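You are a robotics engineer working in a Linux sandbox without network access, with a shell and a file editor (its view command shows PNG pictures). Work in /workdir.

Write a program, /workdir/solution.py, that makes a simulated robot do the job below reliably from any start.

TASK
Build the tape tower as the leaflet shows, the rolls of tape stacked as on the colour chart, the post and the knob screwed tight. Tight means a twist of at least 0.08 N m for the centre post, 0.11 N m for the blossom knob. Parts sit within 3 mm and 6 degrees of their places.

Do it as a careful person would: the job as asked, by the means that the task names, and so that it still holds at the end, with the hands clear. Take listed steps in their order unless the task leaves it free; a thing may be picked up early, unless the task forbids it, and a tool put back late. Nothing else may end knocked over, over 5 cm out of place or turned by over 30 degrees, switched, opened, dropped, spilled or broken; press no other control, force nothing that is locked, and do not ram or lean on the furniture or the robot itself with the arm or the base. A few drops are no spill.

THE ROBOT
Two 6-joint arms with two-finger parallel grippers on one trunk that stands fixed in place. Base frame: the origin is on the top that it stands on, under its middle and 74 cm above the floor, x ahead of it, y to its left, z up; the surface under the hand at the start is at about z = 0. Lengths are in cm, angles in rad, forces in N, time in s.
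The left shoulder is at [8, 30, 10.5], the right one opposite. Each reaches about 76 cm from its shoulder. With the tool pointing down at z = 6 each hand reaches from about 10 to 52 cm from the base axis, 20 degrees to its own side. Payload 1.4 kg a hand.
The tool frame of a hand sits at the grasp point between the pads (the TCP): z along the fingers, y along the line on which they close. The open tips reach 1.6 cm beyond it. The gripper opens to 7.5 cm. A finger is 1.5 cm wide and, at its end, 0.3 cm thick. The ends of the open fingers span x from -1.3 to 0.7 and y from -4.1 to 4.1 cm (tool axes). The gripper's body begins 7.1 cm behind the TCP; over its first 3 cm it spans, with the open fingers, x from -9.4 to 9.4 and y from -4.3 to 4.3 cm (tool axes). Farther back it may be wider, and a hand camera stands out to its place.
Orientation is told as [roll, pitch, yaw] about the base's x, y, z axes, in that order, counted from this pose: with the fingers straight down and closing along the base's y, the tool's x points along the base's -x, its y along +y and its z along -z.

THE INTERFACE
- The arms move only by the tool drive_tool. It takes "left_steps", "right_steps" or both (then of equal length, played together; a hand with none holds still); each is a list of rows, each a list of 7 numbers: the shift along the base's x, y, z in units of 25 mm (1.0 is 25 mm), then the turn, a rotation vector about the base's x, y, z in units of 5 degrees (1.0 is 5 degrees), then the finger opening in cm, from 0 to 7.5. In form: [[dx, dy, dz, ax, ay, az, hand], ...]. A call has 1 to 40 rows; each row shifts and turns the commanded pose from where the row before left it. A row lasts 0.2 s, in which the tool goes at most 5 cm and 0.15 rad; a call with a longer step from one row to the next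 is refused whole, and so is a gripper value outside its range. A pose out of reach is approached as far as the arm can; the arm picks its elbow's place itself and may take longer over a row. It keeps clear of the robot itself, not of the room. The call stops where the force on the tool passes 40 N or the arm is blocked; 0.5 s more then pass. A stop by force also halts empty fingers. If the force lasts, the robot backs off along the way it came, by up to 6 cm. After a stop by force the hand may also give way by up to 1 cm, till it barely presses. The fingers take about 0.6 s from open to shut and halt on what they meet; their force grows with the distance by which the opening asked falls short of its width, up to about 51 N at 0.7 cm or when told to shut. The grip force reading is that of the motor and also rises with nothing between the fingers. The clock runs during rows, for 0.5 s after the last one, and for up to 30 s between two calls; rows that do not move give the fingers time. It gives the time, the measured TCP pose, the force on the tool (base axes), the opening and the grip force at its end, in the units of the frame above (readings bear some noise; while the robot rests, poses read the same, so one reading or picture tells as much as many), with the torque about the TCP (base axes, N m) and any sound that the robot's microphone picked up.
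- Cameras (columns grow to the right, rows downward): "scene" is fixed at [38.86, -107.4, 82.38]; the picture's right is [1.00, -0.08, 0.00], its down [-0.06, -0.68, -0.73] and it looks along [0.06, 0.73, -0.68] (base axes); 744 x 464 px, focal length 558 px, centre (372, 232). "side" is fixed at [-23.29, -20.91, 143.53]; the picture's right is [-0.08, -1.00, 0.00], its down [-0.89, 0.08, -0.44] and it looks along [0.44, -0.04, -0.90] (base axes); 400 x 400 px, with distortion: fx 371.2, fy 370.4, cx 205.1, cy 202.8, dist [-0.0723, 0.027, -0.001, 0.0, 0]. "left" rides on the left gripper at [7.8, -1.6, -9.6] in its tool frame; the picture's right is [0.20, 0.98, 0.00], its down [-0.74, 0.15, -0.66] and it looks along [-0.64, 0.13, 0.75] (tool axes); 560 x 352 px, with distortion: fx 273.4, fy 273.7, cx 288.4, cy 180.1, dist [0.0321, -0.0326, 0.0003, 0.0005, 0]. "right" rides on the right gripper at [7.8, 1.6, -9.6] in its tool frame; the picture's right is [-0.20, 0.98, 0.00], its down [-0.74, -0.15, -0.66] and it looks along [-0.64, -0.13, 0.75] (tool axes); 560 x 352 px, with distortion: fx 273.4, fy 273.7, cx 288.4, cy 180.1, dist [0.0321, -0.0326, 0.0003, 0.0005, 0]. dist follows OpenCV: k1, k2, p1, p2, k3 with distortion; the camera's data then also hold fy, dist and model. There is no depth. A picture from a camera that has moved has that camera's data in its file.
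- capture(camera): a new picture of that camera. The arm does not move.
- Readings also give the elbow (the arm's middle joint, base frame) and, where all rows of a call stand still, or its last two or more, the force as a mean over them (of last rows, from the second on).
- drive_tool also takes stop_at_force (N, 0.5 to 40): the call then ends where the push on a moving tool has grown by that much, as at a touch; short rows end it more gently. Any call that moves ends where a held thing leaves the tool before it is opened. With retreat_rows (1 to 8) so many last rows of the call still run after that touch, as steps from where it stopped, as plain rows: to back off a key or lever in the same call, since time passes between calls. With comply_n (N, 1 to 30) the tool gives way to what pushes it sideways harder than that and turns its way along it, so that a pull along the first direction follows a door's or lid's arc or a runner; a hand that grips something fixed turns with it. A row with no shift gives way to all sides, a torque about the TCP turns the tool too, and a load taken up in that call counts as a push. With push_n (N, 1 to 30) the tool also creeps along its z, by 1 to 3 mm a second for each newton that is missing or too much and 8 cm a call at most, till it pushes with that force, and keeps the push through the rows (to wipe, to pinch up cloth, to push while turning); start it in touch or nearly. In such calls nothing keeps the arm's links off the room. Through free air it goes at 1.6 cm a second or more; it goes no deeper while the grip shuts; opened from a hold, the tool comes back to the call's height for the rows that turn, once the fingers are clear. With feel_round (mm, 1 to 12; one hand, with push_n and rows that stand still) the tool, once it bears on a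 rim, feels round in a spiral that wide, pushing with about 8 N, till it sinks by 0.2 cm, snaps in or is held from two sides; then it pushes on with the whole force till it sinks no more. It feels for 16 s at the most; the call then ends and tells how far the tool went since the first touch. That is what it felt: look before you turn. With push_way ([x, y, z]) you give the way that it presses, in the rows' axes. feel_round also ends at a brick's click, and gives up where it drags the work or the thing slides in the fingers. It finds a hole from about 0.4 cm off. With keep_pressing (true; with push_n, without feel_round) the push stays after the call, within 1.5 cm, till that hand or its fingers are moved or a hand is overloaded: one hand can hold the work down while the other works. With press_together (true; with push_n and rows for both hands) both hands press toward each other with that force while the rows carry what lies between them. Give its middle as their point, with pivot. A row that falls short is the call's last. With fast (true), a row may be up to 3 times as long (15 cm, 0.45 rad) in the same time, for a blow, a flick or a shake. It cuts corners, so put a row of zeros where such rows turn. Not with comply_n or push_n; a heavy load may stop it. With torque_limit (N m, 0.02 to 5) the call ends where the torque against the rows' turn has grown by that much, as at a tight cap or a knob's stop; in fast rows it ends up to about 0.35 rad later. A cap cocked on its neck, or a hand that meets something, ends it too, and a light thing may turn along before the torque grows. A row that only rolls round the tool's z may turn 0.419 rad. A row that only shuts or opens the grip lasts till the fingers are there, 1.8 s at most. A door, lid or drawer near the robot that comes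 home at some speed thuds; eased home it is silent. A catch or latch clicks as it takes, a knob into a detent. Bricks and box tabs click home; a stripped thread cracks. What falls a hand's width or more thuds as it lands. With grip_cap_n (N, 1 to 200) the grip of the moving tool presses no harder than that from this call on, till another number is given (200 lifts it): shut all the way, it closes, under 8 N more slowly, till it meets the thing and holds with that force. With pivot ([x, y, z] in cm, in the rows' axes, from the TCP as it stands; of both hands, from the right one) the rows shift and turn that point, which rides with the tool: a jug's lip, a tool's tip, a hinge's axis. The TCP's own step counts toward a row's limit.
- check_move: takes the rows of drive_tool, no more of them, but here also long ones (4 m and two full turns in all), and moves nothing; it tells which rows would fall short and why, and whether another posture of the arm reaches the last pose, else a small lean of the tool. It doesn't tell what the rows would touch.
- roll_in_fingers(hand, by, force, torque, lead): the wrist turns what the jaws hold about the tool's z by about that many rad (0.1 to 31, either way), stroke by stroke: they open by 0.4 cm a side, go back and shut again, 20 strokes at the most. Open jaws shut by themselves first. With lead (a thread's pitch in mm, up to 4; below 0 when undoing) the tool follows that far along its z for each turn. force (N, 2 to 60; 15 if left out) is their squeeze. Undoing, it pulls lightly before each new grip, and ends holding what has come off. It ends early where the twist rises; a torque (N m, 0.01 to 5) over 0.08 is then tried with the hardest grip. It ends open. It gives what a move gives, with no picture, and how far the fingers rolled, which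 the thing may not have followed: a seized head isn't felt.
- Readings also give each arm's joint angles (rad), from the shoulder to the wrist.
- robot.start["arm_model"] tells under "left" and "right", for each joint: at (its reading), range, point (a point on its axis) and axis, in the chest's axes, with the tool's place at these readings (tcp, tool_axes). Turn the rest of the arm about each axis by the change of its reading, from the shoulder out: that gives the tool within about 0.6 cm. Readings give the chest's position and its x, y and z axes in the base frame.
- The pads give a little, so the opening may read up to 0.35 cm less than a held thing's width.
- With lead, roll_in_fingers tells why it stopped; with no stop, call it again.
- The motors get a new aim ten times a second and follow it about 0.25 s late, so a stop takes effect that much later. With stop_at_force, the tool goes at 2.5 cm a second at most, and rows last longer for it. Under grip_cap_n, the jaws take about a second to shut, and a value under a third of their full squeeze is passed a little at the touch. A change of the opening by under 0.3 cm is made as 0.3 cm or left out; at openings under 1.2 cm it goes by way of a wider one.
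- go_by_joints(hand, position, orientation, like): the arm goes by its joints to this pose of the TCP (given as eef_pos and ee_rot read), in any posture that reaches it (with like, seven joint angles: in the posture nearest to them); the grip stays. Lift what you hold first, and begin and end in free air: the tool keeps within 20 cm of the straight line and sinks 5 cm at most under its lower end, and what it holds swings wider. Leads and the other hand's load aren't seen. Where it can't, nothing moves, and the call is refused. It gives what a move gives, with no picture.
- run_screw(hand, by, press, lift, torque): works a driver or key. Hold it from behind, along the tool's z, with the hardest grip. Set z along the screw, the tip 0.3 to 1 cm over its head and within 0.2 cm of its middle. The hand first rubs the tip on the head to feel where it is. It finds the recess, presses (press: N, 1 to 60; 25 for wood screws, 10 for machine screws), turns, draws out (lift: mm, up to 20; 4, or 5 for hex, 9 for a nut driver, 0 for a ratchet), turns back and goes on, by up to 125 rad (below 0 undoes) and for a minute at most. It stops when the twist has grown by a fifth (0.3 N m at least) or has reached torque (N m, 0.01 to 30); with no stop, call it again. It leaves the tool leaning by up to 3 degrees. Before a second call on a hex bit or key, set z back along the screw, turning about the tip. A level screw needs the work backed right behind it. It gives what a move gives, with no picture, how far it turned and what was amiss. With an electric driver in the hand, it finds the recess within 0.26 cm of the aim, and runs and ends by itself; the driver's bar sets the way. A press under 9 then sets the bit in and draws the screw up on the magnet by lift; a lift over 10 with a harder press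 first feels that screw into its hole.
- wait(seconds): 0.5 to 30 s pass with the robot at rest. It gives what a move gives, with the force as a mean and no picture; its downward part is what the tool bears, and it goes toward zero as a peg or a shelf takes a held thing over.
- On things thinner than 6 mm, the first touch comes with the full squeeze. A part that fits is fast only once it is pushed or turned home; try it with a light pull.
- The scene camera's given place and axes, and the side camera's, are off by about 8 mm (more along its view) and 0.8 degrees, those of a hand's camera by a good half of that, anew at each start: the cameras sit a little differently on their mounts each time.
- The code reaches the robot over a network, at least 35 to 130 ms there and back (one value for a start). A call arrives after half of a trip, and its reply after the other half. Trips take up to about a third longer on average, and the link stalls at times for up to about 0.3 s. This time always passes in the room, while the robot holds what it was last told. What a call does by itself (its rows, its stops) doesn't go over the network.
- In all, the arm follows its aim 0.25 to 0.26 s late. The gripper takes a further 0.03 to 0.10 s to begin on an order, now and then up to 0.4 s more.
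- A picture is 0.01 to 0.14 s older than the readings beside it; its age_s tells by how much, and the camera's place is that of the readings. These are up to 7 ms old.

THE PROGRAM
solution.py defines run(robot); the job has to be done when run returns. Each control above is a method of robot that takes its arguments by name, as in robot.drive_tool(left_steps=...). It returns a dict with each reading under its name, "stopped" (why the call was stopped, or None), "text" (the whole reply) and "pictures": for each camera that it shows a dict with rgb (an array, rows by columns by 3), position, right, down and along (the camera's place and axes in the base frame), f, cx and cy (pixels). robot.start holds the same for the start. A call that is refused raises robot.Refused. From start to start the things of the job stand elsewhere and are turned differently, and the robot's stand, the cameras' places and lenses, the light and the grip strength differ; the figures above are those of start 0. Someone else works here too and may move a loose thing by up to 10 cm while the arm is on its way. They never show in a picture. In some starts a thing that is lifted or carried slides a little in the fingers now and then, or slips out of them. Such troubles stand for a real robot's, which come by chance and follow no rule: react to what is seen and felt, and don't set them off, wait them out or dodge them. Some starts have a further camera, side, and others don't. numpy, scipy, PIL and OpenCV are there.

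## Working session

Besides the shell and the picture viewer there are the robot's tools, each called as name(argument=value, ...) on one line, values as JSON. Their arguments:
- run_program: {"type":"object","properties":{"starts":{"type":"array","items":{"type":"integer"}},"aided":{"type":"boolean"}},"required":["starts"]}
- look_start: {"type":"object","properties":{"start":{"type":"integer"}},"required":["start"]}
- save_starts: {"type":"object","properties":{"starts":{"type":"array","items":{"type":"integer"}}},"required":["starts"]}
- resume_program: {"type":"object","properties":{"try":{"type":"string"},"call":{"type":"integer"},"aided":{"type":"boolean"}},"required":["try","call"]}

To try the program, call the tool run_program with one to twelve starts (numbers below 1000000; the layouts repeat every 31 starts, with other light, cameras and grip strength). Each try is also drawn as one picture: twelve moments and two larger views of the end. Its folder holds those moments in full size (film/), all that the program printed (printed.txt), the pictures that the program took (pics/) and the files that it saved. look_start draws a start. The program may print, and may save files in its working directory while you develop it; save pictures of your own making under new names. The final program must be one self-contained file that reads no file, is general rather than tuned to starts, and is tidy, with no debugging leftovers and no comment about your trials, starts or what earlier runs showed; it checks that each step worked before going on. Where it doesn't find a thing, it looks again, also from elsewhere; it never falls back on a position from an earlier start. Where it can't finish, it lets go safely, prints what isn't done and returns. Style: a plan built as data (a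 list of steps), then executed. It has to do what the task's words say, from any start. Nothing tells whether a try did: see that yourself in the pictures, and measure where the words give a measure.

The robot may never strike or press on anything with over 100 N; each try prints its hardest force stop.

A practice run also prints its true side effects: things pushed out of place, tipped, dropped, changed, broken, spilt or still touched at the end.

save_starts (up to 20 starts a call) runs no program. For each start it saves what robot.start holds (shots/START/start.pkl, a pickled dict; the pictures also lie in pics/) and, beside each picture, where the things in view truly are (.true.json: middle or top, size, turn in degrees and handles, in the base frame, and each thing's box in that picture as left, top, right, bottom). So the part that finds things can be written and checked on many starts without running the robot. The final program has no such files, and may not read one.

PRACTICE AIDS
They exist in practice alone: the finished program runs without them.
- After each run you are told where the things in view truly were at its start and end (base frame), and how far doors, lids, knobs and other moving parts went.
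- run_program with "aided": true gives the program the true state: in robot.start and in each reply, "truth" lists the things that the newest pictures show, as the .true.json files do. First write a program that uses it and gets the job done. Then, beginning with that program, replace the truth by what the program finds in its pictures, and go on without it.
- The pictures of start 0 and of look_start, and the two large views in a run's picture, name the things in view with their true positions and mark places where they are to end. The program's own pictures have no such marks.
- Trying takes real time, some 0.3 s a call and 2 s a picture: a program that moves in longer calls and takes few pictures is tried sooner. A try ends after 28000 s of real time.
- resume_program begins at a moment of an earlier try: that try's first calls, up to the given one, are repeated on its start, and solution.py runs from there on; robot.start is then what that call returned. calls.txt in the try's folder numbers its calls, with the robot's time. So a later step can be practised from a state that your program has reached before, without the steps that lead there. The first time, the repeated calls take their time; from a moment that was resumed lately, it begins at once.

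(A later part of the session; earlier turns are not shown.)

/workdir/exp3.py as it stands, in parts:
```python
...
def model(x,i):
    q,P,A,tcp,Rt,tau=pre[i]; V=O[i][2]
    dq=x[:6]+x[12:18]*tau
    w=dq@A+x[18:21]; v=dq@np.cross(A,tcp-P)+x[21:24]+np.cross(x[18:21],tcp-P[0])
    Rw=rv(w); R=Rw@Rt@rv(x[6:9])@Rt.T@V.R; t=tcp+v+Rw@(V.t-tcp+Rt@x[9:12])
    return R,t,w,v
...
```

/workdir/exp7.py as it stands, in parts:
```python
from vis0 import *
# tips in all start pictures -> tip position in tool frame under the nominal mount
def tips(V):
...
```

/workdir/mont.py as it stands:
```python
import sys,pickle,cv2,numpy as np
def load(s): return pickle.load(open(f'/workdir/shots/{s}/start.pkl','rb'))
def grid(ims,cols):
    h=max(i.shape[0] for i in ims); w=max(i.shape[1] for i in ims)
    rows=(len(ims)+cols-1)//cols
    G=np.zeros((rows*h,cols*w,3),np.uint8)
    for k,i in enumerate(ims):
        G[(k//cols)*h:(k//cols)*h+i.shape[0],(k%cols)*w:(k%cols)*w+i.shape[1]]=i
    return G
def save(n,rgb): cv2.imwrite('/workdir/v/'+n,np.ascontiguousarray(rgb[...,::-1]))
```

View /workdir/v/a.png

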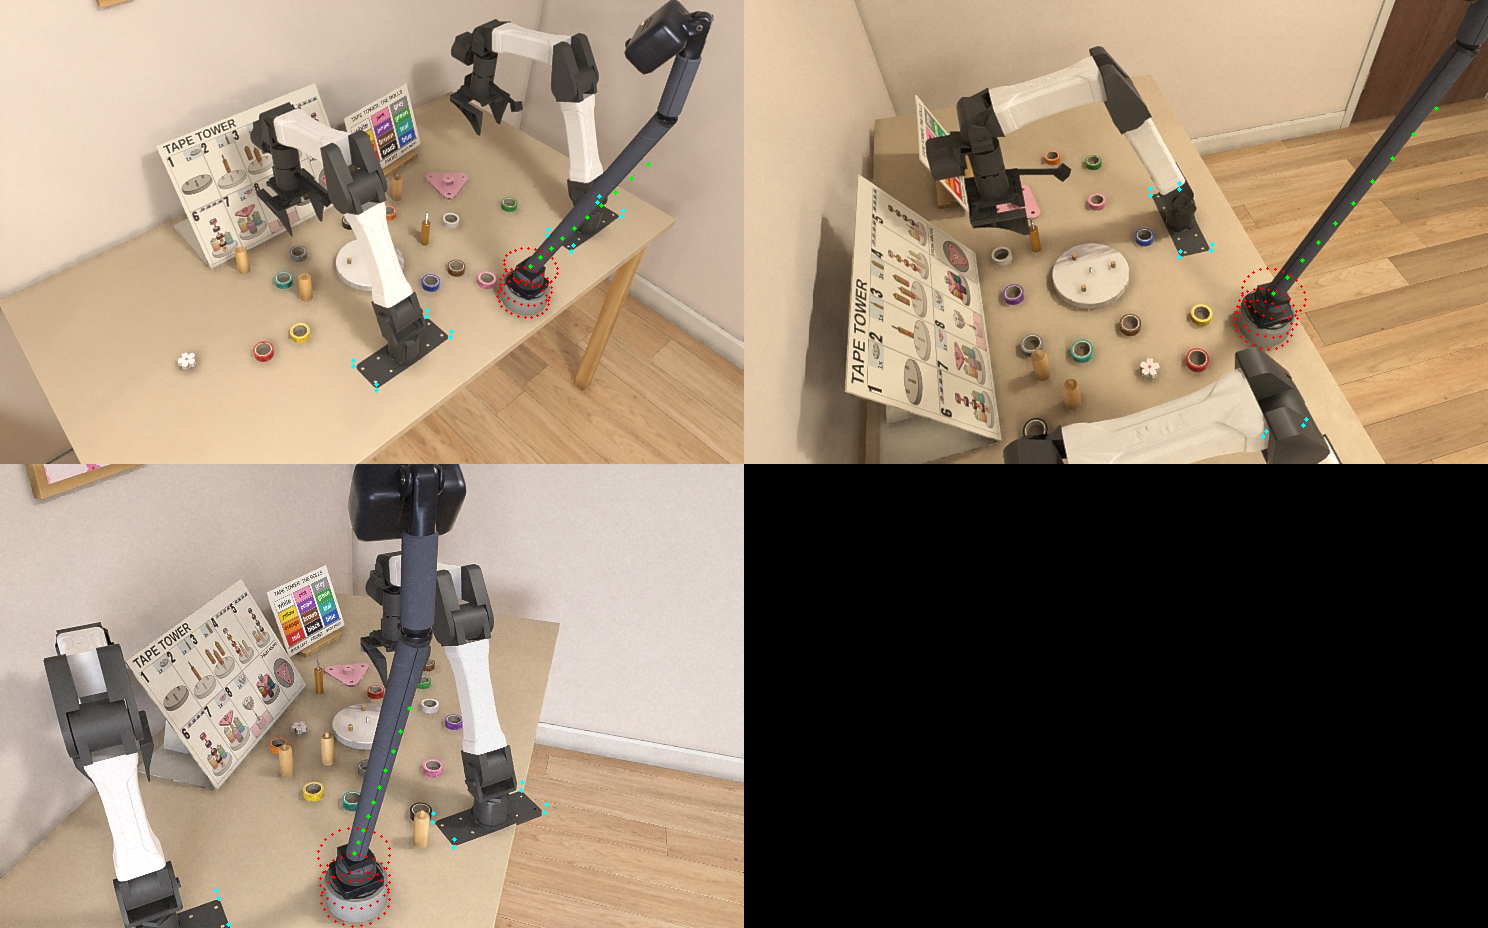

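```bash
mkdir -p /workdir/src; cd /workdir/src; cat > p1_base.py <<'E'
"""Builds the tape tower: centre post, spindles, rolls, top plate and blossom knob.

The arm nearest to the parts does the work. It first looks round with its hand
camera, which tells both where the parts are and how far its own readings are
off. It then works through a plan, looking before every grip and after every
step. Lengths are in cm, angles in rad, forces in N and twists in N m.
"""
import itertools
import math
from collections import namedtuple
from dataclasses import dataclass, field

import cv2
import numpy as np
from scipy.optimize import least_squares, linear_sum_assignment
from scipy.spatial.transform import Rotation

DEG = math.pi / 180
UP = np.array([0.0, 0.0, 1.0])
FINGERS_DOWN = np.diag([-1.0, 1.0, -1.0])

# Sizes of the parts.
BASE_RADIUS, BASE_TOP = 7.8, 2.0
PEG_CIRCLE, PEG_RADIUS, PEG_TOP, STUD_TOP = 4.8, 0.47, 3.35, 3.2
POST_RADIUS, SHOULDER, ROD_TOP = 0.92, 6.7, 9.7
SPINDLE_RADIUS, PIN_TOP = 1.32, 7.5
ROLL_RADIUS, ROLL_BORE, ROLL_HEIGHT = 2.03, 1.5, 1.5
PLATE_THICKNESS, PLATE_CORNER, HUB_RADIUS, HUB_TOP = 0.5, 1.7, 1.45, 2.0
KNOB_RADIUS, KNOB_HEIGHT = 1.65, 2.1


class Trouble(Exception):
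    """Something did not go as it should; the step may be tried again."""


# ---------------------------------------------------------------- geometry

def turn(vector):
    return cv2.Rodrigues(np.asarray(vector, float))[0]


def turn_vector(matrix):
    return Rotation.from_matrix(matrix).as_rotvec()


def turn_x(angle):
    c, s = math.cos(angle), math.sin(angle)
    return np.array([[1, 0, 0], [0, c, -s], [0, s, c]])


def turn_y(angle):
    c, s = math.cos(angle), math.sin(angle)
    return np.array([[c, 0, s], [0, 1, 0], [-s, 0, c]])


def turn_z(angle):
    c, s = math.cos(angle), math.sin(angle)
    return np.array([[c, -s, 0], [s, c, 0], [0, 0, 1]])


def squared(matrix):
    u, _, v = np.linalg.svd(matrix)
    return u @ v


def heading(angle):
    return np.array([math.cos(angle), math.sin(angle), 0.0])


def bearing(vector):
    return math.atan2(vector[1], vector[0])


def wrapped(angle, period=2 * math.pi):
    return (angle + period / 2) % period - period / 2


def length(vector):
    return float(np.linalg.norm(vector))


def apart(a, b):
    """Distance between two places, seen from above."""
    return math.hypot(a[0] - b[0], a[1] - b[1])


def circle(count):
    angles = np.linspace(0, 2 * math.pi, count, endpoint=False)
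    return np.stack([np.cos(angles), np.sin(angles), 0 * angles], 1)


def tool_axes(yaw, tilt, roll=0.0):
    """Fingers pointing down, leaned by tilt toward the bearing yaw, then rolled."""
    return turn_z(yaw) @ turn_y(-tilt) @ FINGERS_DOWN @ turn_z(roll)


class Pose:
    """A place and three axes (the columns of a matrix)."""

    def __init__(self, at=(0, 0, 0), axes=None):
        self.at = np.array(at, float)
        self.axes = np.eye(3) if axes is None else axes

    def __matmul__(self, other):
        return Pose(self.place(other.at), self.axes @ other.axes)

    def place(self, points):
        return np.asarray(points) @ self.axes.T + self.at

    def inverse(self):
        return Pose(-self.at @ self.axes, self.axes.T)

    def shifted(self, shift):
        return Pose(self.at + shift, self.axes)

    def turned(self, vector, pivot=None):
        pivot = self.at if pivot is None else pivot
        matrix = turn(vector)
        return Pose(pivot + matrix @ (self.at - pivot), matrix @ self.axes)

    def to(self, other):
        """The shift and the turn that lead to another pose."""
        return other.at - self.at, turn_vector(other.axes @ self.axes.T)

    @property
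    def yaw(self):
        return bearing(self.axes[:, 0])

    @property
    def lean(self):
        return math.acos(np.clip(self.axes[2, 2], -1, 1))


def upright(at, yaw=0.0):
    return Pose(at, turn_z(yaw))


def straight(start, end, step=1.0):
    """Poses along the straight way from one pose to another, without the first."""
    shift, spin = start.to(end)
    count = max(1, math.ceil(max(length(shift) / step, length(spin) / (0.04 * step))))
    return [start.turned(spin * k / count).shifted(shift * k / count) for k in range(1, count + 1)]


# -------------------------------------------------------------- kinematics

class Linkage:
    """Closed-form kinematics of one arm, with the errors of its readings.

    errors: zero offsets of joints 2 to 6, sag of joints 2 to 4 under the arm's
    weight, two tilts of the foot and its height.
    """

    ERROR_SPREAD = np.array([1.5 * DEG, 1.5 * DEG, 3 * DEG, 3 * DEG, 4 * DEG,
                             0.5 * DEG, 0.5 * DEG, 0.5 * DEG, 1.5 * DEG, 1.5 * DEG, 0.6])

    def __init__(self, model, chest):
        joints = [k for k, (low, high) in enumerate(model["range"]) if high > low]
        points = np.array(model["point"])[joints] + chest
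        axes = np.array(model["axis"])[joints]
        tool = Pose(np.array(model["tcp"]) + chest, squared(np.array(model["tool_axes"]).T))
        wrist = points[4] + axes[4] * ((points[5] - points[4]) @ axes[4])
        self.foot = points[0] * [1, 1, 0]
        self.shoulder = (apart(points[1], points[0]), points[1][2])
        self.links = [length(b - a) for a, b in zip(points[1:4], [points[2], points[3], wrist])]
        self.hand = (tool.at - wrist) @ tool.axes
        self.errors = np.zeros(len(self.ERROR_SPREAD))
        now = self.angles(tool)
        side, frame = heading(now[0] + 90 * DEG), turn_z(now[0]) @ turn_y(now[1:4].sum())
        sense = np.sign((axes * [UP, side, side, side, frame[:, 0], tool.axes[:, 2]]).sum(1))
        room = np.array(model["range"])[joints] - np.array(model["at"])[joints, None]
        self.limits = np.sort(now[:, None] + sense[:, None] * room)

    def angles(self, tool):
        """Joint angles of the ideal arm for a tool pose; None where it is too far."""
        upper, fore, neck = self.links
        wrist = tool.at - tool.axes @ self.hand - self.foot
        swing = bearing(wrist)
        local = turn_z(-swing) @ tool.axes
        pitch = math.atan2(local[0, 2], local[2, 2]) % (2 * math.pi)
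        out = math.hypot(wrist[0], wrist[1]) - self.shoulder[0] - neck * math.sin(pitch)
        up = wrist[2] - self.shoulder[1] - neck * math.cos(pitch)
        cosine = (out ** 2 + up ** 2 - upper ** 2 - fore ** 2) / (2 * upper * fore)
        if abs(cosine) > 1.02:
            return None
        elbow = math.acos(np.clip(cosine, -1, 1))
        lift = math.atan2(out, up) - math.atan2(fore * math.sin(elbow), upper + fore * math.cos(elbow))
        return np.array([swing, lift, elbow, pitch - lift - elbow,
                         -math.asin(np.clip(local[1, 2], -1, 1)), math.atan2(local[1, 0], local[1, 1])])

    def chain(self, angles):
        """Shoulder, elbow, end of the forearm and wrist of the ideal arm."""
        out = heading(angles[0])
        points = [self.foot + out * self.shoulder[0] + UP * self.shoulder[1]]
        for link, pitch in zip(self.links, np.cumsum(angles[1:4])):
            points.append(points[-1] + link * (out * math.sin(pitch) + UP * math.cos(pitch)))
        return points

    def tool(self, angles):
        axes = turn_z(angles[0]) @ turn_y(angles[1:4].sum()) @ turn_x(angles[4]) @ turn_z(angles[5])
        return Pose(self.chain(angles)[-1] + axes @ self.hand, axes)

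    def _offsets(self, angles, errors):
        levers = np.sin(np.cumsum(angles[1:4]))
        loads = np.array([levers @ [1.0, 0.7, 0.3], levers @ [0, 0.7, 0.3], levers[2]])
        return np.r_[0, errors[:3] + errors[5:8] * loads, errors[3:5]]

    def _footing(self, errors):
        return Pose().turned([errors[8], errors[9], 0], self.foot).shifted(UP * errors[10])

    def true_pose(self, angles, errors=None):
        """Where the tool truly is when the joints read these angles."""
        errors = self.errors if errors is None else errors
        return self._footing(errors) @ self.tool(angles + self._offsets(angles, errors))

    def solve(self, tool, margin=2 * DEG):
        """The joint readings that truly bring the tool to a pose; None if out of range."""
        angles = self.angles(self._footing(self.errors).inverse() @ tool)
        if angles is None:
            return None
        angles = angles - self._offsets(angles, self.errors)
        inside = (angles > self.limits[:, 0] + margin) & (angles < self.limits[:, 1] - margin)
        return angles if inside.all() and angles[2] > 4 * DEG + margin else None

E
cat > p2_vision.py <<'E'

# ------------------------------------------------------------------ vision

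# A picture is split into three layers, all of which count from the table's own
# colour: brightness, warmth (red over blue) and pinkness (both over green).
BRIGHT, WARM, PINK = np.eye(3)
TIP = np.array([0.55, 0.1, 1.35])  # the fingertip's corner that faces the camera
Edges = namedtuple("Edges", "points along outward colour")
Fit = namedtuple("Fit", "pose share count")


def finger_pieces(opening):
    """Convex pieces, in tool axes, that cover both fingers and their rail."""
    half = opening / 2
    sections = [(1.55, -0.7, 0.3), (-1.4, -2.8, 0.75), (-4.7, -5.2, 2.7), (-7.0, -8.0, 2.7)]
    corners = [[(x, half + y, z) for x in (0.6, back) for y in (0, thick)] for z, back, thick in sections]
    pieces = [np.array(a + b) * [1, side, 1] for a, b in zip(corners, corners[1:]) for side in (-1, 1)]
    rail = itertools.product((0.6, -9.0), (-half - 2.6, half + 2.6), (-6.3, -8.5))
    return pieces + [np.array(list(rail))]


class View:
    """A picture, and the pose that its camera is taken to have had."""

    def __init__(self, picture):
        self.rgb = cv2.GaussianBlur(picture["rgb"].astype(np.float32), (0, 0), 0.6)
        self.focal = np.array([picture["f"], picture.get("fy", picture["f"])])
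        self.centre = np.array([picture["cx"], picture["cy"]]) - 0.5
        self.dist = np.array(picture.get("dist", np.zeros(5)), float)
        axes = squared(np.stack([picture["right"], picture["down"], picture["along"]], 1))
        self.given = self.pose = Pose(picture["position"], axes)
        self.angles = None
        self.opening = 0.0
        self.layers = None

    def develop(self, table, blind=()):
        """Work out the layers; blind lists convex bodies (camera axes) to leave out."""
        r, g, b = np.moveaxis(self.rgb / np.float32(table), 2, 0)
        self.layers = np.stack([(r + g + b) / 3, r - b, (r + b) / 2 - g], 2)
        mask = np.zeros(r.shape, np.uint8)
        for body in blind:
            cv2.fillConvexPoly(mask, cv2.convexHull(self.project(body, Pose()).round().astype(np.int32)), 1)
        self.layers[cv2.dilate(mask, np.ones((5, 5), np.uint8)) > 0] = np.nan

    def project(self, points, pose=None):
        pose = pose or self.pose
        local = (points - pose.at) @ pose.axes
        depth = np.maximum(local[..., 2], 1e-3)
        x, y = local[..., 0] / depth, local[..., 1] / depth
        k1, k2, p1, p2 = self.dist[:4]
        rr = np.minimum(x * x + y * y, 2.0)
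        gain = 1 + rr * (k1 + k2 * rr)
        bent = [x * gain + 2 * p1 * x * y + p2 * (rr + 2 * x * x),
                y * gain + 2 * p2 * x * y + p1 * (rr + 2 * y * y)]
        return np.clip(np.stack(bent, -1) * self.focal + self.centre, -5000, 5000)

    def sample(self, pixels, image=None):
        """Values at these pixels; NaN outside the picture and behind the fingers."""
        image = self.layers if image is None else image
        flat = pixels.reshape(-1, 2).astype(np.float32)
        grid = np.pad(flat, ((0, 512 - len(flat) % 512), (0, 0))).reshape(-1, 512, 2)
        values = cv2.remap(image, grid, None, cv2.INTER_LINEAR,
                           borderMode=cv2.BORDER_CONSTANT, borderValue=[np.nan] * 4)
        return values.reshape(-1, *image.shape[2:])[:len(flat)].reshape(pixels.shape[:-1] + image.shape[2:])

    def tones(self, points):
        """The layers at places in the room, made independent of how much light falls there."""
        values = self.sample(self.project(points))
        level = np.maximum(values[..., :1], 0) + 0.1
        return np.concatenate([np.log(level), values[..., 1:] / level], -1)

    def grain(self, points):
        """How many cm of the table one pixel covers at these places, at worst."""
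        rays = points - self.pose.at
        distance = np.linalg.norm(rays, axis=-1)
        return distance ** 2 / np.maximum(-rays[..., 2], 1e-3) / self.focal[0]

    def sees(self, points):
        return np.isfinite(self.sample(self.project(np.asarray(points, float)))[..., 0])


# Outlines. Each gives the edges of a part, in its own axes, as seen from a place.
# The colour of an edge is the mix of layers that is higher on its inner side.

def rim(eye, radius, height, colour, half=0, at=(0, 0, 0), count=32):
    """A level circle; half = 1 keeps the side near the eye, -1 the far side."""
    outward, toward = circle(count), (eye - at) * [1, 1, 0]
    if half:
        outward = outward[half * (outward @ toward - radius) > 0.12 * length(toward)]
    return Edges(at + outward * radius + UP * height, np.cross(UP, outward), outward,
                 np.tile(colour, (len(outward), 1)))


def flanks(eye, radius, low, high, colour, at=(0, 0, 0), count=10):
    """The two straight sides of an upright cylinder."""
    spread = math.acos(min(1, radius / max(apart(eye, at), 1e-6)))
    outward = np.repeat([heading(bearing(eye - at) + s * spread) for s in (-1, 1)], count, 0)
    heights = np.tile(np.linspace(low, high, count), 2)
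    return Edges(at + outward * radius + UP * heights[:, None], np.tile(UP, (2 * count, 1)), outward,
                 np.tile(colour, (2 * count, 1)))


def border(points, colour):
    """A closed level line that runs anticlockwise."""
    along = np.roll(points, -1, 0) - np.roll(points, 1, 0)
    along /= np.linalg.norm(along, axis=1, keepdims=True)
    return Edges(points, along, np.cross(along, UP), np.tile(colour, (len(points), 1)))


def joined(*edges):
    return Edges(*map(np.concatenate, zip(*edges)))


def peg_place(index):
    """Place of a peg on the base, or of a hole in the plate; the first lies along x."""
    return PEG_CIRCLE * heading(index * 120 * DEG)


def ring_outline(eye):
    return rim(eye, ROLL_BORE - 0.04, ROLL_HEIGHT, -0.6 * BRIGHT, count=40)


def roll_outline(eye, tone):
    colour = tone * [0.25, 1, 1] / max(length(tone * [0.25, 1, 1]), 1e-6)
    return joined(ring_outline(eye), rim(eye, ROLL_RADIUS, ROLL_HEIGHT, colour, -1),
                  rim(eye, ROLL_RADIUS, 0.03, colour, 1), flanks(eye, ROLL_RADIUS, 0.4, 1.1, colour, count=3))


def spindle_outline(eye):
    return joined(flanks(eye, SPINDLE_RADIUS, 0.4, 6.0, WARM, count=14), rim(eye, SPINDLE_RADIUS, 0.1, WARM, 1),
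                  rim(eye, SPINDLE_RADIUS, 6.32, WARM, -1, count=20))


def post_outline(eye):
    return joined(flanks(eye, POST_RADIUS, 0.4, 6.3, WARM, count=14), rim(eye, POST_RADIUS, 0.07, WARM, 1),
                  rim(eye, POST_RADIUS, SHOULDER - 0.07, WARM, -1, count=20))


def peg_outline(eye, at=(0, 0, 0)):
    return joined(rim(eye, PEG_RADIUS, PEG_TOP - 0.03, WARM, -1, at, 20),
                  rim(eye, PEG_RADIUS, BASE_TOP + 0.08, WARM, 1, at, 20),
                  flanks(eye, PEG_RADIUS, BASE_TOP + 0.3, PEG_TOP - 0.3, WARM, at, 4))


def base_outline(eye, pegs=(0, 1, 2)):
    return joined(rim(eye, BASE_RADIUS - 0.03, BASE_TOP - 0.06, 0.15 * BRIGHT - WARM, -1, count=72),
                  rim(eye, BASE_RADIUS, 0.2, 0.15 * BRIGHT - WARM, 1, count=36),
                  *(peg_outline(eye, peg_place(k)) for k in pegs))


def plate_outline(eye):
    corners = [[peg_place(k) + PLATE_CORNER * heading((k * 120 + a) * DEG) for a in range(-60, 61, 20)]
               for k in range(3)]
    line = np.concatenate([np.r_[corners[k], np.linspace(corners[k][-1], corners[(k + 1) % 3][0], 12)[1:-1]]
                           for k in range(3)])
    edge = border(line, 1.5 * PINK)
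    edge.points[:, 2] = np.where(((eye - line) * edge.outward).sum(1) > 0, 0.02, PLATE_THICKNESS - 0.02)
    holes = [rim(eye, 0.4, PLATE_THICKNESS, -0.6 * BRIGHT, 0, peg_place(k), 12) for k in range(3)]
    return joined(edge, *holes, rim(eye, 0.29, HUB_TOP, -0.6 * BRIGHT, count=12))


def knob_outline(eye):
    return rim(eye, 0.34, KNOB_HEIGHT, 1.5 * PINK, count=20)


def hidden(eye, points, posts):
    """Which points lie behind one of these upright cylinders (x, y, radius, foot, top)."""
    covered = np.zeros(len(points), bool)
    rays = eye - points
    for x, y, radius, foot, top in posts:
        offset = points[:, :2] - (x, y)
        a, b = (rays[:, :2] ** 2).sum(1) + 1e-9, (offset * rays[:, :2]).sum(1)
        reach = b * b - a * ((offset ** 2).sum(1) - (radius + 0.15) ** 2)
        root = np.sqrt(np.maximum(reach, 0))
        enter, leave = np.maximum((-b - root) / a, 0.01), np.minimum((-b + root) / a, 1)
        ends = np.sort([points[:, 2] + rays[:, 2] * enter, points[:, 2] + rays[:, 2] * leave], 0)
        covered |= (reach > 0) & (leave > enter) & (ends[0] < top + 0.1) & (ends[1] > foot)
    return covered


def trace(view, pose, outline, reach, posts):
    """Seek an outline's edges within reach pixels of where a pose puts them."""
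    edges = outline(pose.inverse().place(view.pose.at))
    points = pose.place(edges.points)
    pixels = view.project(points)
    along = view.project(pose.place(edges.points + 0.01 * edges.along)) - pixels
    along /= np.linalg.norm(along, axis=1, keepdims=True) + 1e-12
    normal = along[:, ::-1] * [1, -1]
    normal *= np.sign(((view.project(pose.place(edges.points + 0.01 * edges.outward)) - pixels) * normal)
                      .sum(1, keepdims=True))
    steps = np.arange(-reach - 1, reach + 1.01, 0.5)
    line = pixels[:, None] + steps[:, None] * normal[:, None]
    values = sum(view.sample(line + side * along[:, None]) for side in (-0.8, 0, 0.8)) / 3
    seen = np.isfinite(values[:, np.abs(steps) <= 2, 0]).all(1) & ~hidden(view.pose.at, points, posts)
    level = np.fmax(np.fmax.reduce(values[..., 0], 1), 0.3)
    profile = (values * edges.colour[:, None]).sum(2) / level[:, None]
    fall = np.nan_to_num(profile[:, :-2] - profile[:, 2:])
    steps, rows = steps[1:-1], np.arange(len(points))
    best = np.argmax((fall * np.exp(-0.4 * (steps / reach) ** 2))[:, 1:-1], 1) + 1
    before, peak, after = (fall[rows, best + k] for k in (-1, 0, 1))
    between = np.clip(0.5 * (before - after) / np.minimum(before - 2 * peak + after, -1e-6), -1, 1)
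    found = pixels + (steps[best] + 0.5 * between)[:, None] * normal
    keep = seen & (peak > 0.028) & (peak >= np.maximum(before, after))
    return edges.points[keep], found[keep], normal[keep], int(seen.sum())


def fit(views, pose, outline, spread, posts=(), reaches=(6, 4, 2.5, 2), start=None):
    """Fit an outline to the edges in some views.

    spread tells how far the pose may be off: three shifts and three turns.
    The answer holds the share of the visible outline that lies on an edge.
    """
    spread = np.maximum(spread, 1e-5)
    prior, pose = pose, start or pose
    misses, seen = np.zeros(0), 0
    for reach in reaches:
        traces = [(view, *trace(view, pose, outline, reach, posts)) for view in views]
        seen = sum(t[4] for t in traces)
        for scale in (reach / 2, reach / 4, reach / 4):
            slopes, misses = [], []
            for view, points, found, normal, _ in traces:
                placed = pose.place(points)
                pixels = view.project(placed)
                slope = np.stack([((view.project(placed + 1e-3 * axis) - pixels) * normal).sum(1) / 1e-3
                                  for axis in np.eye(3)], 1)
                slopes.append(np.c_[slope, np.cross(placed - pose.at, slope)])
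                misses.append(((found - pixels) * normal).sum(1))
            slopes, misses = np.concatenate(slopes), np.concatenate(misses)
            weights = 1 / (1 + (misses / scale) ** 2) ** 2
            step = np.linalg.solve(slopes.T @ (slopes * weights[:, None]) + np.diag(spread ** -2.0),
                                   slopes.T @ (weights * misses) + np.concatenate(pose.to(prior)) / spread ** 2)
            pose = pose.turned(step[3:]).shifted(step[:3])
    count = int((np.abs(misses) < 0.9).sum())
    return Fit(pose, count / max(seen, 1), count)


def freedom(level=0.0, height=0.0, lean=0.0, yaw=0.0):
    return np.array([level, level, height, lean, lean, yaw])


# Finding parts. Every place on the table is scored by how much it looks like a part.

def table_grid(view, step, height, coarsest):
    """A level grid round the camera's footprint, and which of its points show well."""
    x, y = np.meshgrid(np.arange(-16, 96, step), np.arange(-100, 100, step), indexing="ij")
    points = np.stack([x, y, np.full(x.shape, height)], -1)
    rough = points[::8, ::8]
    shown = view.sees(rough) & (view.grain(rough) < coarsest)
    if not shown.any():
        return points[:8, :8], np.zeros((8, 8), bool)
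    rows, columns = (np.flatnonzero(shown.any(axis)) * 8 for axis in (1, 0))
    points = points[max(rows[0] - 16, 0):rows[-1] + 16, max(columns[0] - 16, 0):columns[-1] + 16]
    return points, view.grain(points) < coarsest


def peaks(score, least, width):
    highest = cv2.dilate(score, np.ones((width, width), np.uint8))
    found = sorted(zip(*np.nonzero((score >= highest) & (score > least))), key=lambda k: -score[k])
    return found[:24]


def ring_places(view):
    """Places where a bright card core rings a darker hole."""
    step = 0.14
    points, good = table_grid(view, step, ROLL_HEIGHT, 0.6)
    bright = np.ascontiguousarray(view.tones(points)[..., 0], np.float32)
    dy, dx = (np.nan_to_num(cv2.Sobel(bright, cv2.CV_32F, *order)) / (8 * step) for order in ((1, 0), (0, 1)))
    score = np.zeros(bright.shape, np.float32)
    for x, y, _ in circle(16):
        rise = np.clip((dx * x + dy * y - 0.7 * np.abs(dx * y - dy * x)) / 0.7, 0, 1).astype(np.float32)
        moves = (np.float32([[1, 0, -r * y / step], [0, 1, -r * x / step]]) for r in (1.2, 1.35, 1.5, 1.65))
        score += np.maximum.reduce([cv2.warpAffine(rise, move, rise.shape[::-1]) for move in moves]) / 16
    return [points[k] * [1, 1, 0] for k in peaks(cv2.GaussianBlur(score, (0, 0), 1) * good, 0.42, 19)]


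def contrast_places(view, pairs, gate, step=0.3, least=0.45):
    """Places where pairs of points differ in colour as a part's would.

    Points are (toward the camera, sideways, up). A pair is (inner, outer, colour);
    gate is (height, colour), which must be above 1 at the part's middle.
    """
    points, good = table_grid(view, step, 0.0, 0.8)
    good &= np.nan_to_num(view.tones(points + UP * gate[0]) @ gate[1]) > 1
    places = points[good]
    toward = (view.pose.at - places) * [1, 1, 0]
    toward /= np.linalg.norm(toward, axis=1, keepdims=True) + 1e-9
    frames = np.stack([toward, np.cross(UP, toward), np.tile(UP, (len(places), 1))], 1)
    score = np.zeros(good.shape, np.float32)
    for inner, outer, colour in pairs:
        difference = view.tones(places + inner @ frames) - view.tones(places + outer @ frames)
        score[good] += np.clip(np.nan_to_num(difference @ colour), -0.5, 1) / len(pairs)
    return [points[k] for k in peaks(cv2.GaussianBlur(score, (0, 0), 0.7), least, int(2.4 / step) | 1)]


def column_pairs(radius, colour):
    pairs = [((0, side * (radius - 0.35), z), (0, side * (radius + 0.45), z))
             for side in (-1, 1) for z in (0.7, 2.0, 3.3, 4.6, 5.9)]
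    pairs += [((radius, y, 0.7), (radius + 0.7, y, 0)) for y in (-0.4, 0, 0.4)]
    pairs += [((radius, y, 5.7), (-radius - 0.5, 1.6 * y, 7.2)) for y in (-0.5, 0.5)]
    return [(np.array(a), np.array(b), colour) for a, b in pairs]


def disc_pairs(inner, outer, colour, count=12):
    """Pairs between two level circles, each given as (radius, height)."""
    return [(way * inner[0] + UP * inner[1], way * outer[0] + UP * outer[1], colour) for way in circle(count)]


def best_yaw(view, at, radius, height, colour):
    """The yaw at which three marks on a circle show the most of a colour."""
    ring = circle(90)
    tones = np.stack([view.tones(at + ring * r + UP * height) @ colour for r in radius + np.array([-0.3, 0, 0.3])])
    tones = np.where(np.isfinite(tones), tones, np.nanmedian(np.r_[tones.ravel(), 0]))
    folded = tones.sum(0).reshape(3, 30).sum(0)
    return bearing(ring[np.argmax(folded + np.roll(folded, 1) + np.roll(folded, -1))])


def first_guesses(view, kind):
    """Rough poses of all that looks like a part of this kind."""
    if kind == "roll":
        return [upright(at) for at in ring_places(view)]
    if kind == "spindle":
        return [upright(at) for at in contrast_places(view, column_pairs(SPINDLE_RADIUS, WARM / 0.2), (3.3, WARM / 0.08))]
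    if kind == "post":
        return [upright(at) for at in contrast_places(view, column_pairs(POST_RADIUS, WARM / 0.5), (3.3, WARM / 0.35), 0.25)]
    if kind == "knob":
        pairs = (disc_pairs((0.1, KNOB_HEIGHT), (0.85, KNOB_HEIGHT), PINK / 0.15 - BRIGHT)
                 + disc_pairs((0.9, KNOB_HEIGHT), (2.5, 1.0), BRIGHT / 0.5 - WARM / 0.25))
        return [upright(at) for at in contrast_places(view, pairs, (KNOB_HEIGHT, PINK / 0.05), 0.15, 0.6)]
    if kind == "plate":
        pairs = disc_pairs((3.2, PLATE_THICKNESS), (7.3, 0.3), PINK / 0.15, 18)
        return [upright(at, best_yaw(view, at, 5.5, PLATE_THICKNESS, PINK))
                for at in contrast_places(view, pairs, (PLATE_THICKNESS, PINK / 0.08))]
    pairs = disc_pairs((BASE_RADIUS - 0.7, BASE_TOP), (BASE_RADIUS + 1.3, 1.0), BRIGHT / 1.5 - WARM / 0.16, 24)
    return [upright(at, best_yaw(view, at, PEG_CIRCLE, BASE_TOP + 0.7, WARM))
            for at in contrast_places(view, pairs, (BASE_TOP, -WARM / 0.01), 0.4, 0.42)]


def tape_tone(view, pose):
    """The colour of a roll's tape, as layers counted from the table round it."""
    tape = view.sample(view.project(pose.place(circle(36) * 1.86 + UP * ROLL_HEIGHT)), view.rgb)
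    round_it = np.concatenate([circle(24) * radius for radius in (3.4, 4.2)]) + pose.at * [1, 1, 0]
    table = view.sample(view.project(round_it), view.rgb)[view.sees(round_it)]
    tape = tape[view.sees(pose.place(circle(36) * 1.86 + UP * ROLL_HEIGHT))]
    if len(tape) < 8 or len(table) < 8:
        return None, None
    table = np.median(table, 0)
    r, g, b = np.log((np.median(tape, 0) + 12) / (table + 12))
    return np.array([(r + g + b) / 3, r - b, (r + b) / 2 - g]), table


def fingertips(views):
    """Pixels of the two open fingertips, which stay put while the background changes."""
    grey = np.percentile([view.rgb.mean(2) for view in views], 70, axis=0).astype(np.float32)
    rows, columns = grey.shape
    fine = cv2.resize(grey, None, fx=4, fy=4, interpolation=cv2.INTER_CUBIC)
    dark = fine < (np.percentile(grey[rows // 2:], 20) + np.median(grey[rows // 4:rows // 2])) / 2
    _, labels = cv2.connectedComponents(dark.astype(np.uint8))
    y, x = np.nonzero(np.isin(labels, labels[-8][dark[-8]]))
    tips = []
    for side in (x < 2 * columns + 40, x >= 2 * columns + 40):
        top = y[side].min()
        tips.append((x[side & (y <= top + 6)].mean(), top - 0.5))
    return (np.array(tips) + 0.5) / 4 - 0.5

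E
cd ..; cat > build.sh <<'E'
cd /workdir; cat src/p*.py > main.py
E
sh build.sh; cat > t1.py <<'E'
from main import *
from mont import *
import time
np.set_printoptions(precision=2,suppress=True,linewidth=200)
d=load(13); K=Linkage(d['arm_model']['right'],np.array(d['chest position'])); print(K.links,K.hand,K.limits.T,K.shoulder)
print(Linkage(d['arm_model']['left'],np.array(d['chest position'])).limits.T)
C=pickle.load(open('cal13.pkl','rb')); VS=[]
for p,R,t,tcp,Rt,w in C:
    V=View(p); V.pose=Pose(t,R); V.w=w; VS.append(V)
tips=fingertips(VS[1:12]); print(tips)
mount=Pose([7.84,1.62,-9.71],squared(np.array([[-0.2033, -0.7385, -0.6429], [0.9791, -0.1533, -0.1335], [-0.0, -0.6566, 0.7542]])))
r=least_squares(lambda x:(VS[0].project((TIP+[0,3.755,0])*[[1,-1,1],[1,1,1]],mount.shifted(x))-tips).ravel(),np.zeros(3)); print(r.x,r.fun); mount=mount.shifted(r.x)
O=dict(roll=ring_outline,spindle=spindle_outline,post=post_outline,knob=knob_outline,plate=plate_outline,base=base_outline)
for i in (3,4,13,18,21,33,35,52,61):
    V=VS[i]; V.develop([188,175,152],[mount.inverse().place(b) for b in finger_pieces(V.w)]); print('view',i)
    for k in O:
        t=time.time(); G=first_guesses(V,k); t1=time.time()
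        F=[fit([V],g,O[k],freedom(1,0,0,0.2 if k in('plate','base') else 0)) for g in G]
        print('  ',k,round(t1-t,2),round(time.time()-t1,2),[(f.pose.at[:2].round(2).tolist(),round(f.share,2),f.count) for f in F])
E
python3 t1.py
```

```text
[26.40172911004126, 25.221796129538436, 7.396682906008006] [ 4.4   0.   16.63] [[-2.58 -1.54 -0.21 -1.3  -1.54 -2.06]
 [ 3.02  2.06  2.81  1.78  1.54  2.06]] (1.9994499243541954, np.float64(10.5))
[[-3.02 -1.54 -0.21 -1.3  -1.54 -2.06]
 [ 2.58  2.06  2.81  1.78  1.54  2.06]]
[[211.89 163.  ]
 [366.36 136.25]]
[0.25 0.03 0.01] [-0.02 -0.11  0.02  0.1 ]
view 3
   roll 0.1 0.05 [([33.06, -43.55], 0.97, 39), ([36.67, -9.96], 0.85, 34), ([47.46, -52.62], 0.75, 30), ([45.54, -50.63], 0.45, 18), ([47.74, -31.65], 0.28, 11), ([53.02, -25.5], 0.35, 14), ([55.46, -33.87], 0.33, 13), ([63.55, -31.14], 0.75, 30), ([75.87, -19.98], 0.55, 22), ([78.02, -15.05], 0.25, 10), ([45.03, 0.52], 0.33, 13), ([55.76, 8.48], 0.5, 20)]
   spindle 0.02 0.02 [([39.93, -4.88], 0.79, 41), ([54.67, -25.44], 0.71, 37), ([48.93, -31.85], 0.37, 19), ([80.67, -14.48], 0.34, 12), ([77.01, -15.16], 0.2, 8)]
   post 0.02 0.01 [([48.58, -32.13], 0.8, 41), ([54.37, -25.05], 0.42, 22)]
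   knob 0.09 0.01 [([31.51, -41.77], 0.4, 8)]
   plate 0.02 0.01 [([65.24, -31.38], 0.74, 73), ([90.45, -19.75], 0.33, 16)]
   base 0.04 0.01 [([41.77, -21.93], 0.83, 89)]
view 4
   roll 0.08 0.05 [([25.44, -30.04], 0.62, 25), ([33.04, -43.53], 0.95, 38), ([27.95, -15.51], 0.88, 35), ([36.62, -9.91], 0.95, 38), ([52.04, -37.13], 0.93, 37), ([49.3, -36.22], 0.45, 18), ([52.53, -25.44], 0.53, 21), ([47.2, -31.69], 0.28, 11), ([63.14, -31.08], 0.8, 32), ([57.89, -33.49], 0.45, 18), ([38.42, -5.86], 0.33, 13), ([56.92, 8.73], 0.4, 16)]
   spindle 0.02 0.02 [([39.84, -4.86], 0.77, 40), ([48.9, -32.49], 0.4, 21), ([54.59, -25.39], 0.8, 36)]
   post 0.02 0.01 [([48.5, -32.07], 0.68, 36)]
   knob 0.07 0.01 [([30.96, -42.25], 0.35, 7), ([62.04, -35.19], 0.35, 7)]
   plate 0.02 0.01 [([63.05, -31.02], 0.19, 18)]
   base 0.03 0.01 [([41.72, -21.88], 0.82, 72)]
view 13
   roll 0.07 0.06 [([32.95, -43.59], 0.65, 26), ([55.8, -47.81], 1.0, 39), ([47.31, -52.59], 0.9, 36), ([53.13, -8.33], 0.76, 26), ([36.69, -10.05], 0.77, 24), ([46.2, -50.36], 0.38, 15), ([33.76, -41.39], 0.25, 10), ([39.27, -5.9], 0.3, 12), ([47.98, -31.69], 0.28, 9), ([75.7, -20.04], 0.45, 18), ([53.29, -25.42], 0.38, 15), ([63.62, -31.11], 0.55, 22), ([78.2, -15.04], 0.35, 9), ([65.76, 7.71], 0.35, 12)]
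   spindle 0.02 0.02 [([54.54, -25.48], 0.71, 36), ([39.88, -4.94], 0.9, 26), ([48.53, -32.57], 0.67, 20)]
   post 0.02 0.01 [([48.44, -32.12], 0.82, 28), ([54.38, -25.09], 0.35, 18)]
   knob 0.07 0.01 [([58.95, 2.47], 0.4, 8), ([59.01, -29.72], 0.2, 4)]
   plate 0.02 0.01 [([65.07, -31.42], 0.81, 76)]
   base 0.03 0.01 [([41.69, -21.98], 0.82, 105)]
view 18
   roll 0.08 0.11 [([53.15, -8.24], 0.97, 39), ([51.96, -37.09], 0.97, 39), ([55.85, -47.65], 1.0, 40), ([47.35, -52.44], 0.93, 37), ([66.45, -2.88], 0.45, 18), ([73.43, -47.61], 0.82, 33), ([67.64, -0.33], 0.53, 21), ([70.34, -3.2], 0.4, 16), ([70.34, -46.03], 0.62, 25), ([45.77, -50.83], 0.4, 16), ([58.23, 11.84], 0.35, 14), ([51.89, 7.59], 0.35, 14), ([72.55, -1.99], 0.55, 22), ([47.88, -31.42], 0.3, 12), ([54.24, -33.23], 0.28, 11), ([65.73, -10.22], 0.38, 15), ([60.44, 17.11], 0.38, 15), ([53.3, -25.36], 0.42, 17), ([77.64, 3.15], 0.47, 19), ([51.98, 10.86], 0.53, 18), ([50.12, -36.21], 0.35, 14), ([54.91, 7.78], 0.4, 16), ([62.81, 5.72], 0.4, 16), ([80.21, -14.27], 0.28, 11)]
   spindle 0.03 0.05 [([54.55, -25.35], 0.71, 37), ([58.54, -12.88], 0.88, 45), ([86.55, -17.06], 0.48, 25), ([48.95, -31.78], 0.27, 14), ([86.66, -16.87], 0.38, 20), ([88.81, -20.33], 0.41, 21), ([95.95, -14.95], 0.32, 17), ([78.49, -14.52], 0.19, 10), ([94.36, -20.01], 0.27, 14), ([69.29, 1.03], 0.27, 14)]
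   post 0.02 0.03 [([48.46, -32.03], 0.82, 42), ([86.14, -16.8], 0.6, 32), ([88.97, -21.26], 0.48, 25), ([95.53, -14.64], 0.26, 14), ([54.26, -24.96], 0.44, 23), ([94.01, -20.47], 0.33, 17)]
   knob 0.13 0.02 [([90.26, -30.85], 0.4, 8), ([94.96, -35.53], 0.1, 2), ([68.72, -4.63], 0.4, 8), ([56.75, 12.85], 0.3, 6), ([58.7, 1.96], 0.45, 9)]
   plate 0.03 0.01 [([91.71, -19.13], 0.19, 19), ([65.08, -31.25], 0.78, 77)]
   base 0.05 0.03 [([95.22, -28.95], 0.17, 22), ([92.84, -29.57], 0.22, 29), ([89.76, -25.32], 0.2, 26), ([90.82, -24.88], 0.28, 36)]
view 21
   roll 0.06 0.04 [([55.81, -47.62], 0.53, 21), ([73.27, -47.38], 0.93, 37), ([70.33, -46.35], 0.42, 17), ([85.49, -25.5], 0.45, 18), ([89.7, -21.63], 0.4, 16), ([88.83, -30.73], 0.6, 24), ([90.69, -33.71], 0.6, 24), ([86.21, -35.26], 0.42, 17), ([83.28, -22.63], 0.2, 8)]
   spindle 0.01 0.0 []
   post 0.01 0.0 []
   knob 0.05 0.01 [([91.5, -28.96], 0.45, 9), ([94.94, -34.2], 0.5, 10), ([92.68, -30.83], 0.45, 9)]
   plate 0.01 0.01 [([65.05, -31.2], 0.62, 39)]
   base 0.03 0.03 [([90.3, -28.5], 0.18, 23), ([91.68, -29.03], 0.15, 20), ([94.64, -28.87], 0.11, 14), ([89.65, -26.52], 0.18, 23), ([88.84, -25.57], 0.13, 16)]
view 33
   roll 0.06 0.04 [([18.58, -11.04], 0.6, 24), ([36.64, -9.97], 0.93, 37), ([27.96, -15.48], 0.88, 29), ([33.79, -10.27], 0.33, 13), ([-0.38, -0.34], 0.2, 8), ([-2.82, -0.13], 0.1, 4), ([25.81, -15.57], 0.28, 11), ([0.81, 2.68], 0.25, 10), ([37.49, -5.71], 0.33, 13)]
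   spindle 0.02 0.01 [([39.88, -4.88], 0.71, 36)]
   post 0.01 0.01 [([39.63, -4.53], 0.41, 21)]
   knob 0.05 0.0 [([8.67, -7.67], 0.65, 13)]
   plate 0.01 0.0 []
   base 0.02 0.0 []
view 35
   roll 0.04 0.02 [([18.59, -11.03], 0.42, 17), ([35.9, -5.79], 0.3, 12), ([10.21, -8.85], 0.05, 2), ([1.63, 5.29], 0.17, 7)]
   spindle 0.02 0.01 [([39.78, -4.87], 0.86, 32)]
   post 0.01 0.01 [([39.49, -4.55], 0.51, 21)]
   knob 0.03 0.0 [([8.63, -7.67], 0.55, 11)]
   plate 0.01 0.0 []
   base 0.01 0.0 []
view 52
   roll 0.07 0.08 [([53.11, -8.27], 0.57, 23), ([51.98, -37.13], 0.93, 37), ([55.89, -47.68], 0.9, 36), ([66.5, -1.62], 0.35, 14), ([60.97, -25.05], 0.7, 28), ([70.81, -1.58], 0.45, 18), ([73.68, 0.99], 0.6, 24), ([52.98, -34.16], 0.47, 19), ([66.31, -8.27], 0.68, 27), ([47.92, -49.77], 0.2, 8), ([48.27, -31.44], 0.12, 5), ([77.77, -1.98], 0.3, 12), ([89.58, -24.39], 0.57, 23), ([53.61, -25.38], 0.3, 12), ([84.72, -25.75], 0.7, 28), ([69.34, -10.31], 0.33, 13), ([62.08, -14.23], 0.25, 10), ([69.82, -8.33], 0.12, 5)]
   spindle 0.02 0.02 [([54.57, -25.39], 0.69, 36), ([58.5, -12.97], 0.69, 36), ([48.53, -32.45], 0.37, 19), ([90.33, -19.99], 0.34, 13), ([95.84, -19.49], 0.15, 6)]
   post 0.02 0.02 [([48.48, -32.03], 0.73, 38), ([90.46, -20.78], 0.31, 16), ([54.3, -25.78], 0.29, 15), ([58.62, -13.38], 0.31, 16), ([94.33, -20.16], 0.25, 13)]
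   knob 0.1 0.03 [([91.3, -30.56], 0.45, 9), ([68.74, -2.63], 0.4, 8), ([93.58, -30.58], 0.3, 6), ([92.56, -32.8], 0.45, 9), ([92.04, -23.02], 0.0, 0), ([94.18, -35.38], 0.4, 8), ([94.56, -20.77], 0.45, 9)]
   plate 0.02 0.02 [([65.15, -31.31], 0.82, 81), ([93.79, -18.23], 0.21, 12), ([81.38, -3.9], 0.16, 11)]
   base 0.03 0.01 [([94.01, -29.78], 0.24, 32)]
view 61
   roll 0.06 0.06 [([36.54, -9.86], 0.45, 18), ([29.57, 8.42], 0.75, 27), ([29.24, 6.33], 0.23, 9), ([52.77, 7.86], 0.4, 16), ([52.53, -24.04], 0.33, 13), ([63.93, 12.74], 0.62, 25), ([72.53, -1.3], 0.57, 20), ([66.12, -3.43], 0.66, 19), ([41.82, -16.8], 0.1, 4), ([64.04, 16.46], 0.57, 23), ([56.79, 8.08], 0.42, 17), ([53.17, -8.06], 0.94, 15), ([47.89, -23.68], 0.23, 9)]
   spindle 0.02 0.01 [([39.82, -4.72], 0.63, 33), ([53.26, -24.61], 0.22, 11)]
   post 0.02 0.0 []
   knob 0.08 0.01 [([65.48, -26.59], 0.2, 4), ([74.07, 8.34], 0.45, 9)]
   plate 0.02 0.01 [([71.68, 21.25], 0.21, 19)]
   base 0.03 0.01 [([41.67, -21.78], 0.75, 62)]
```

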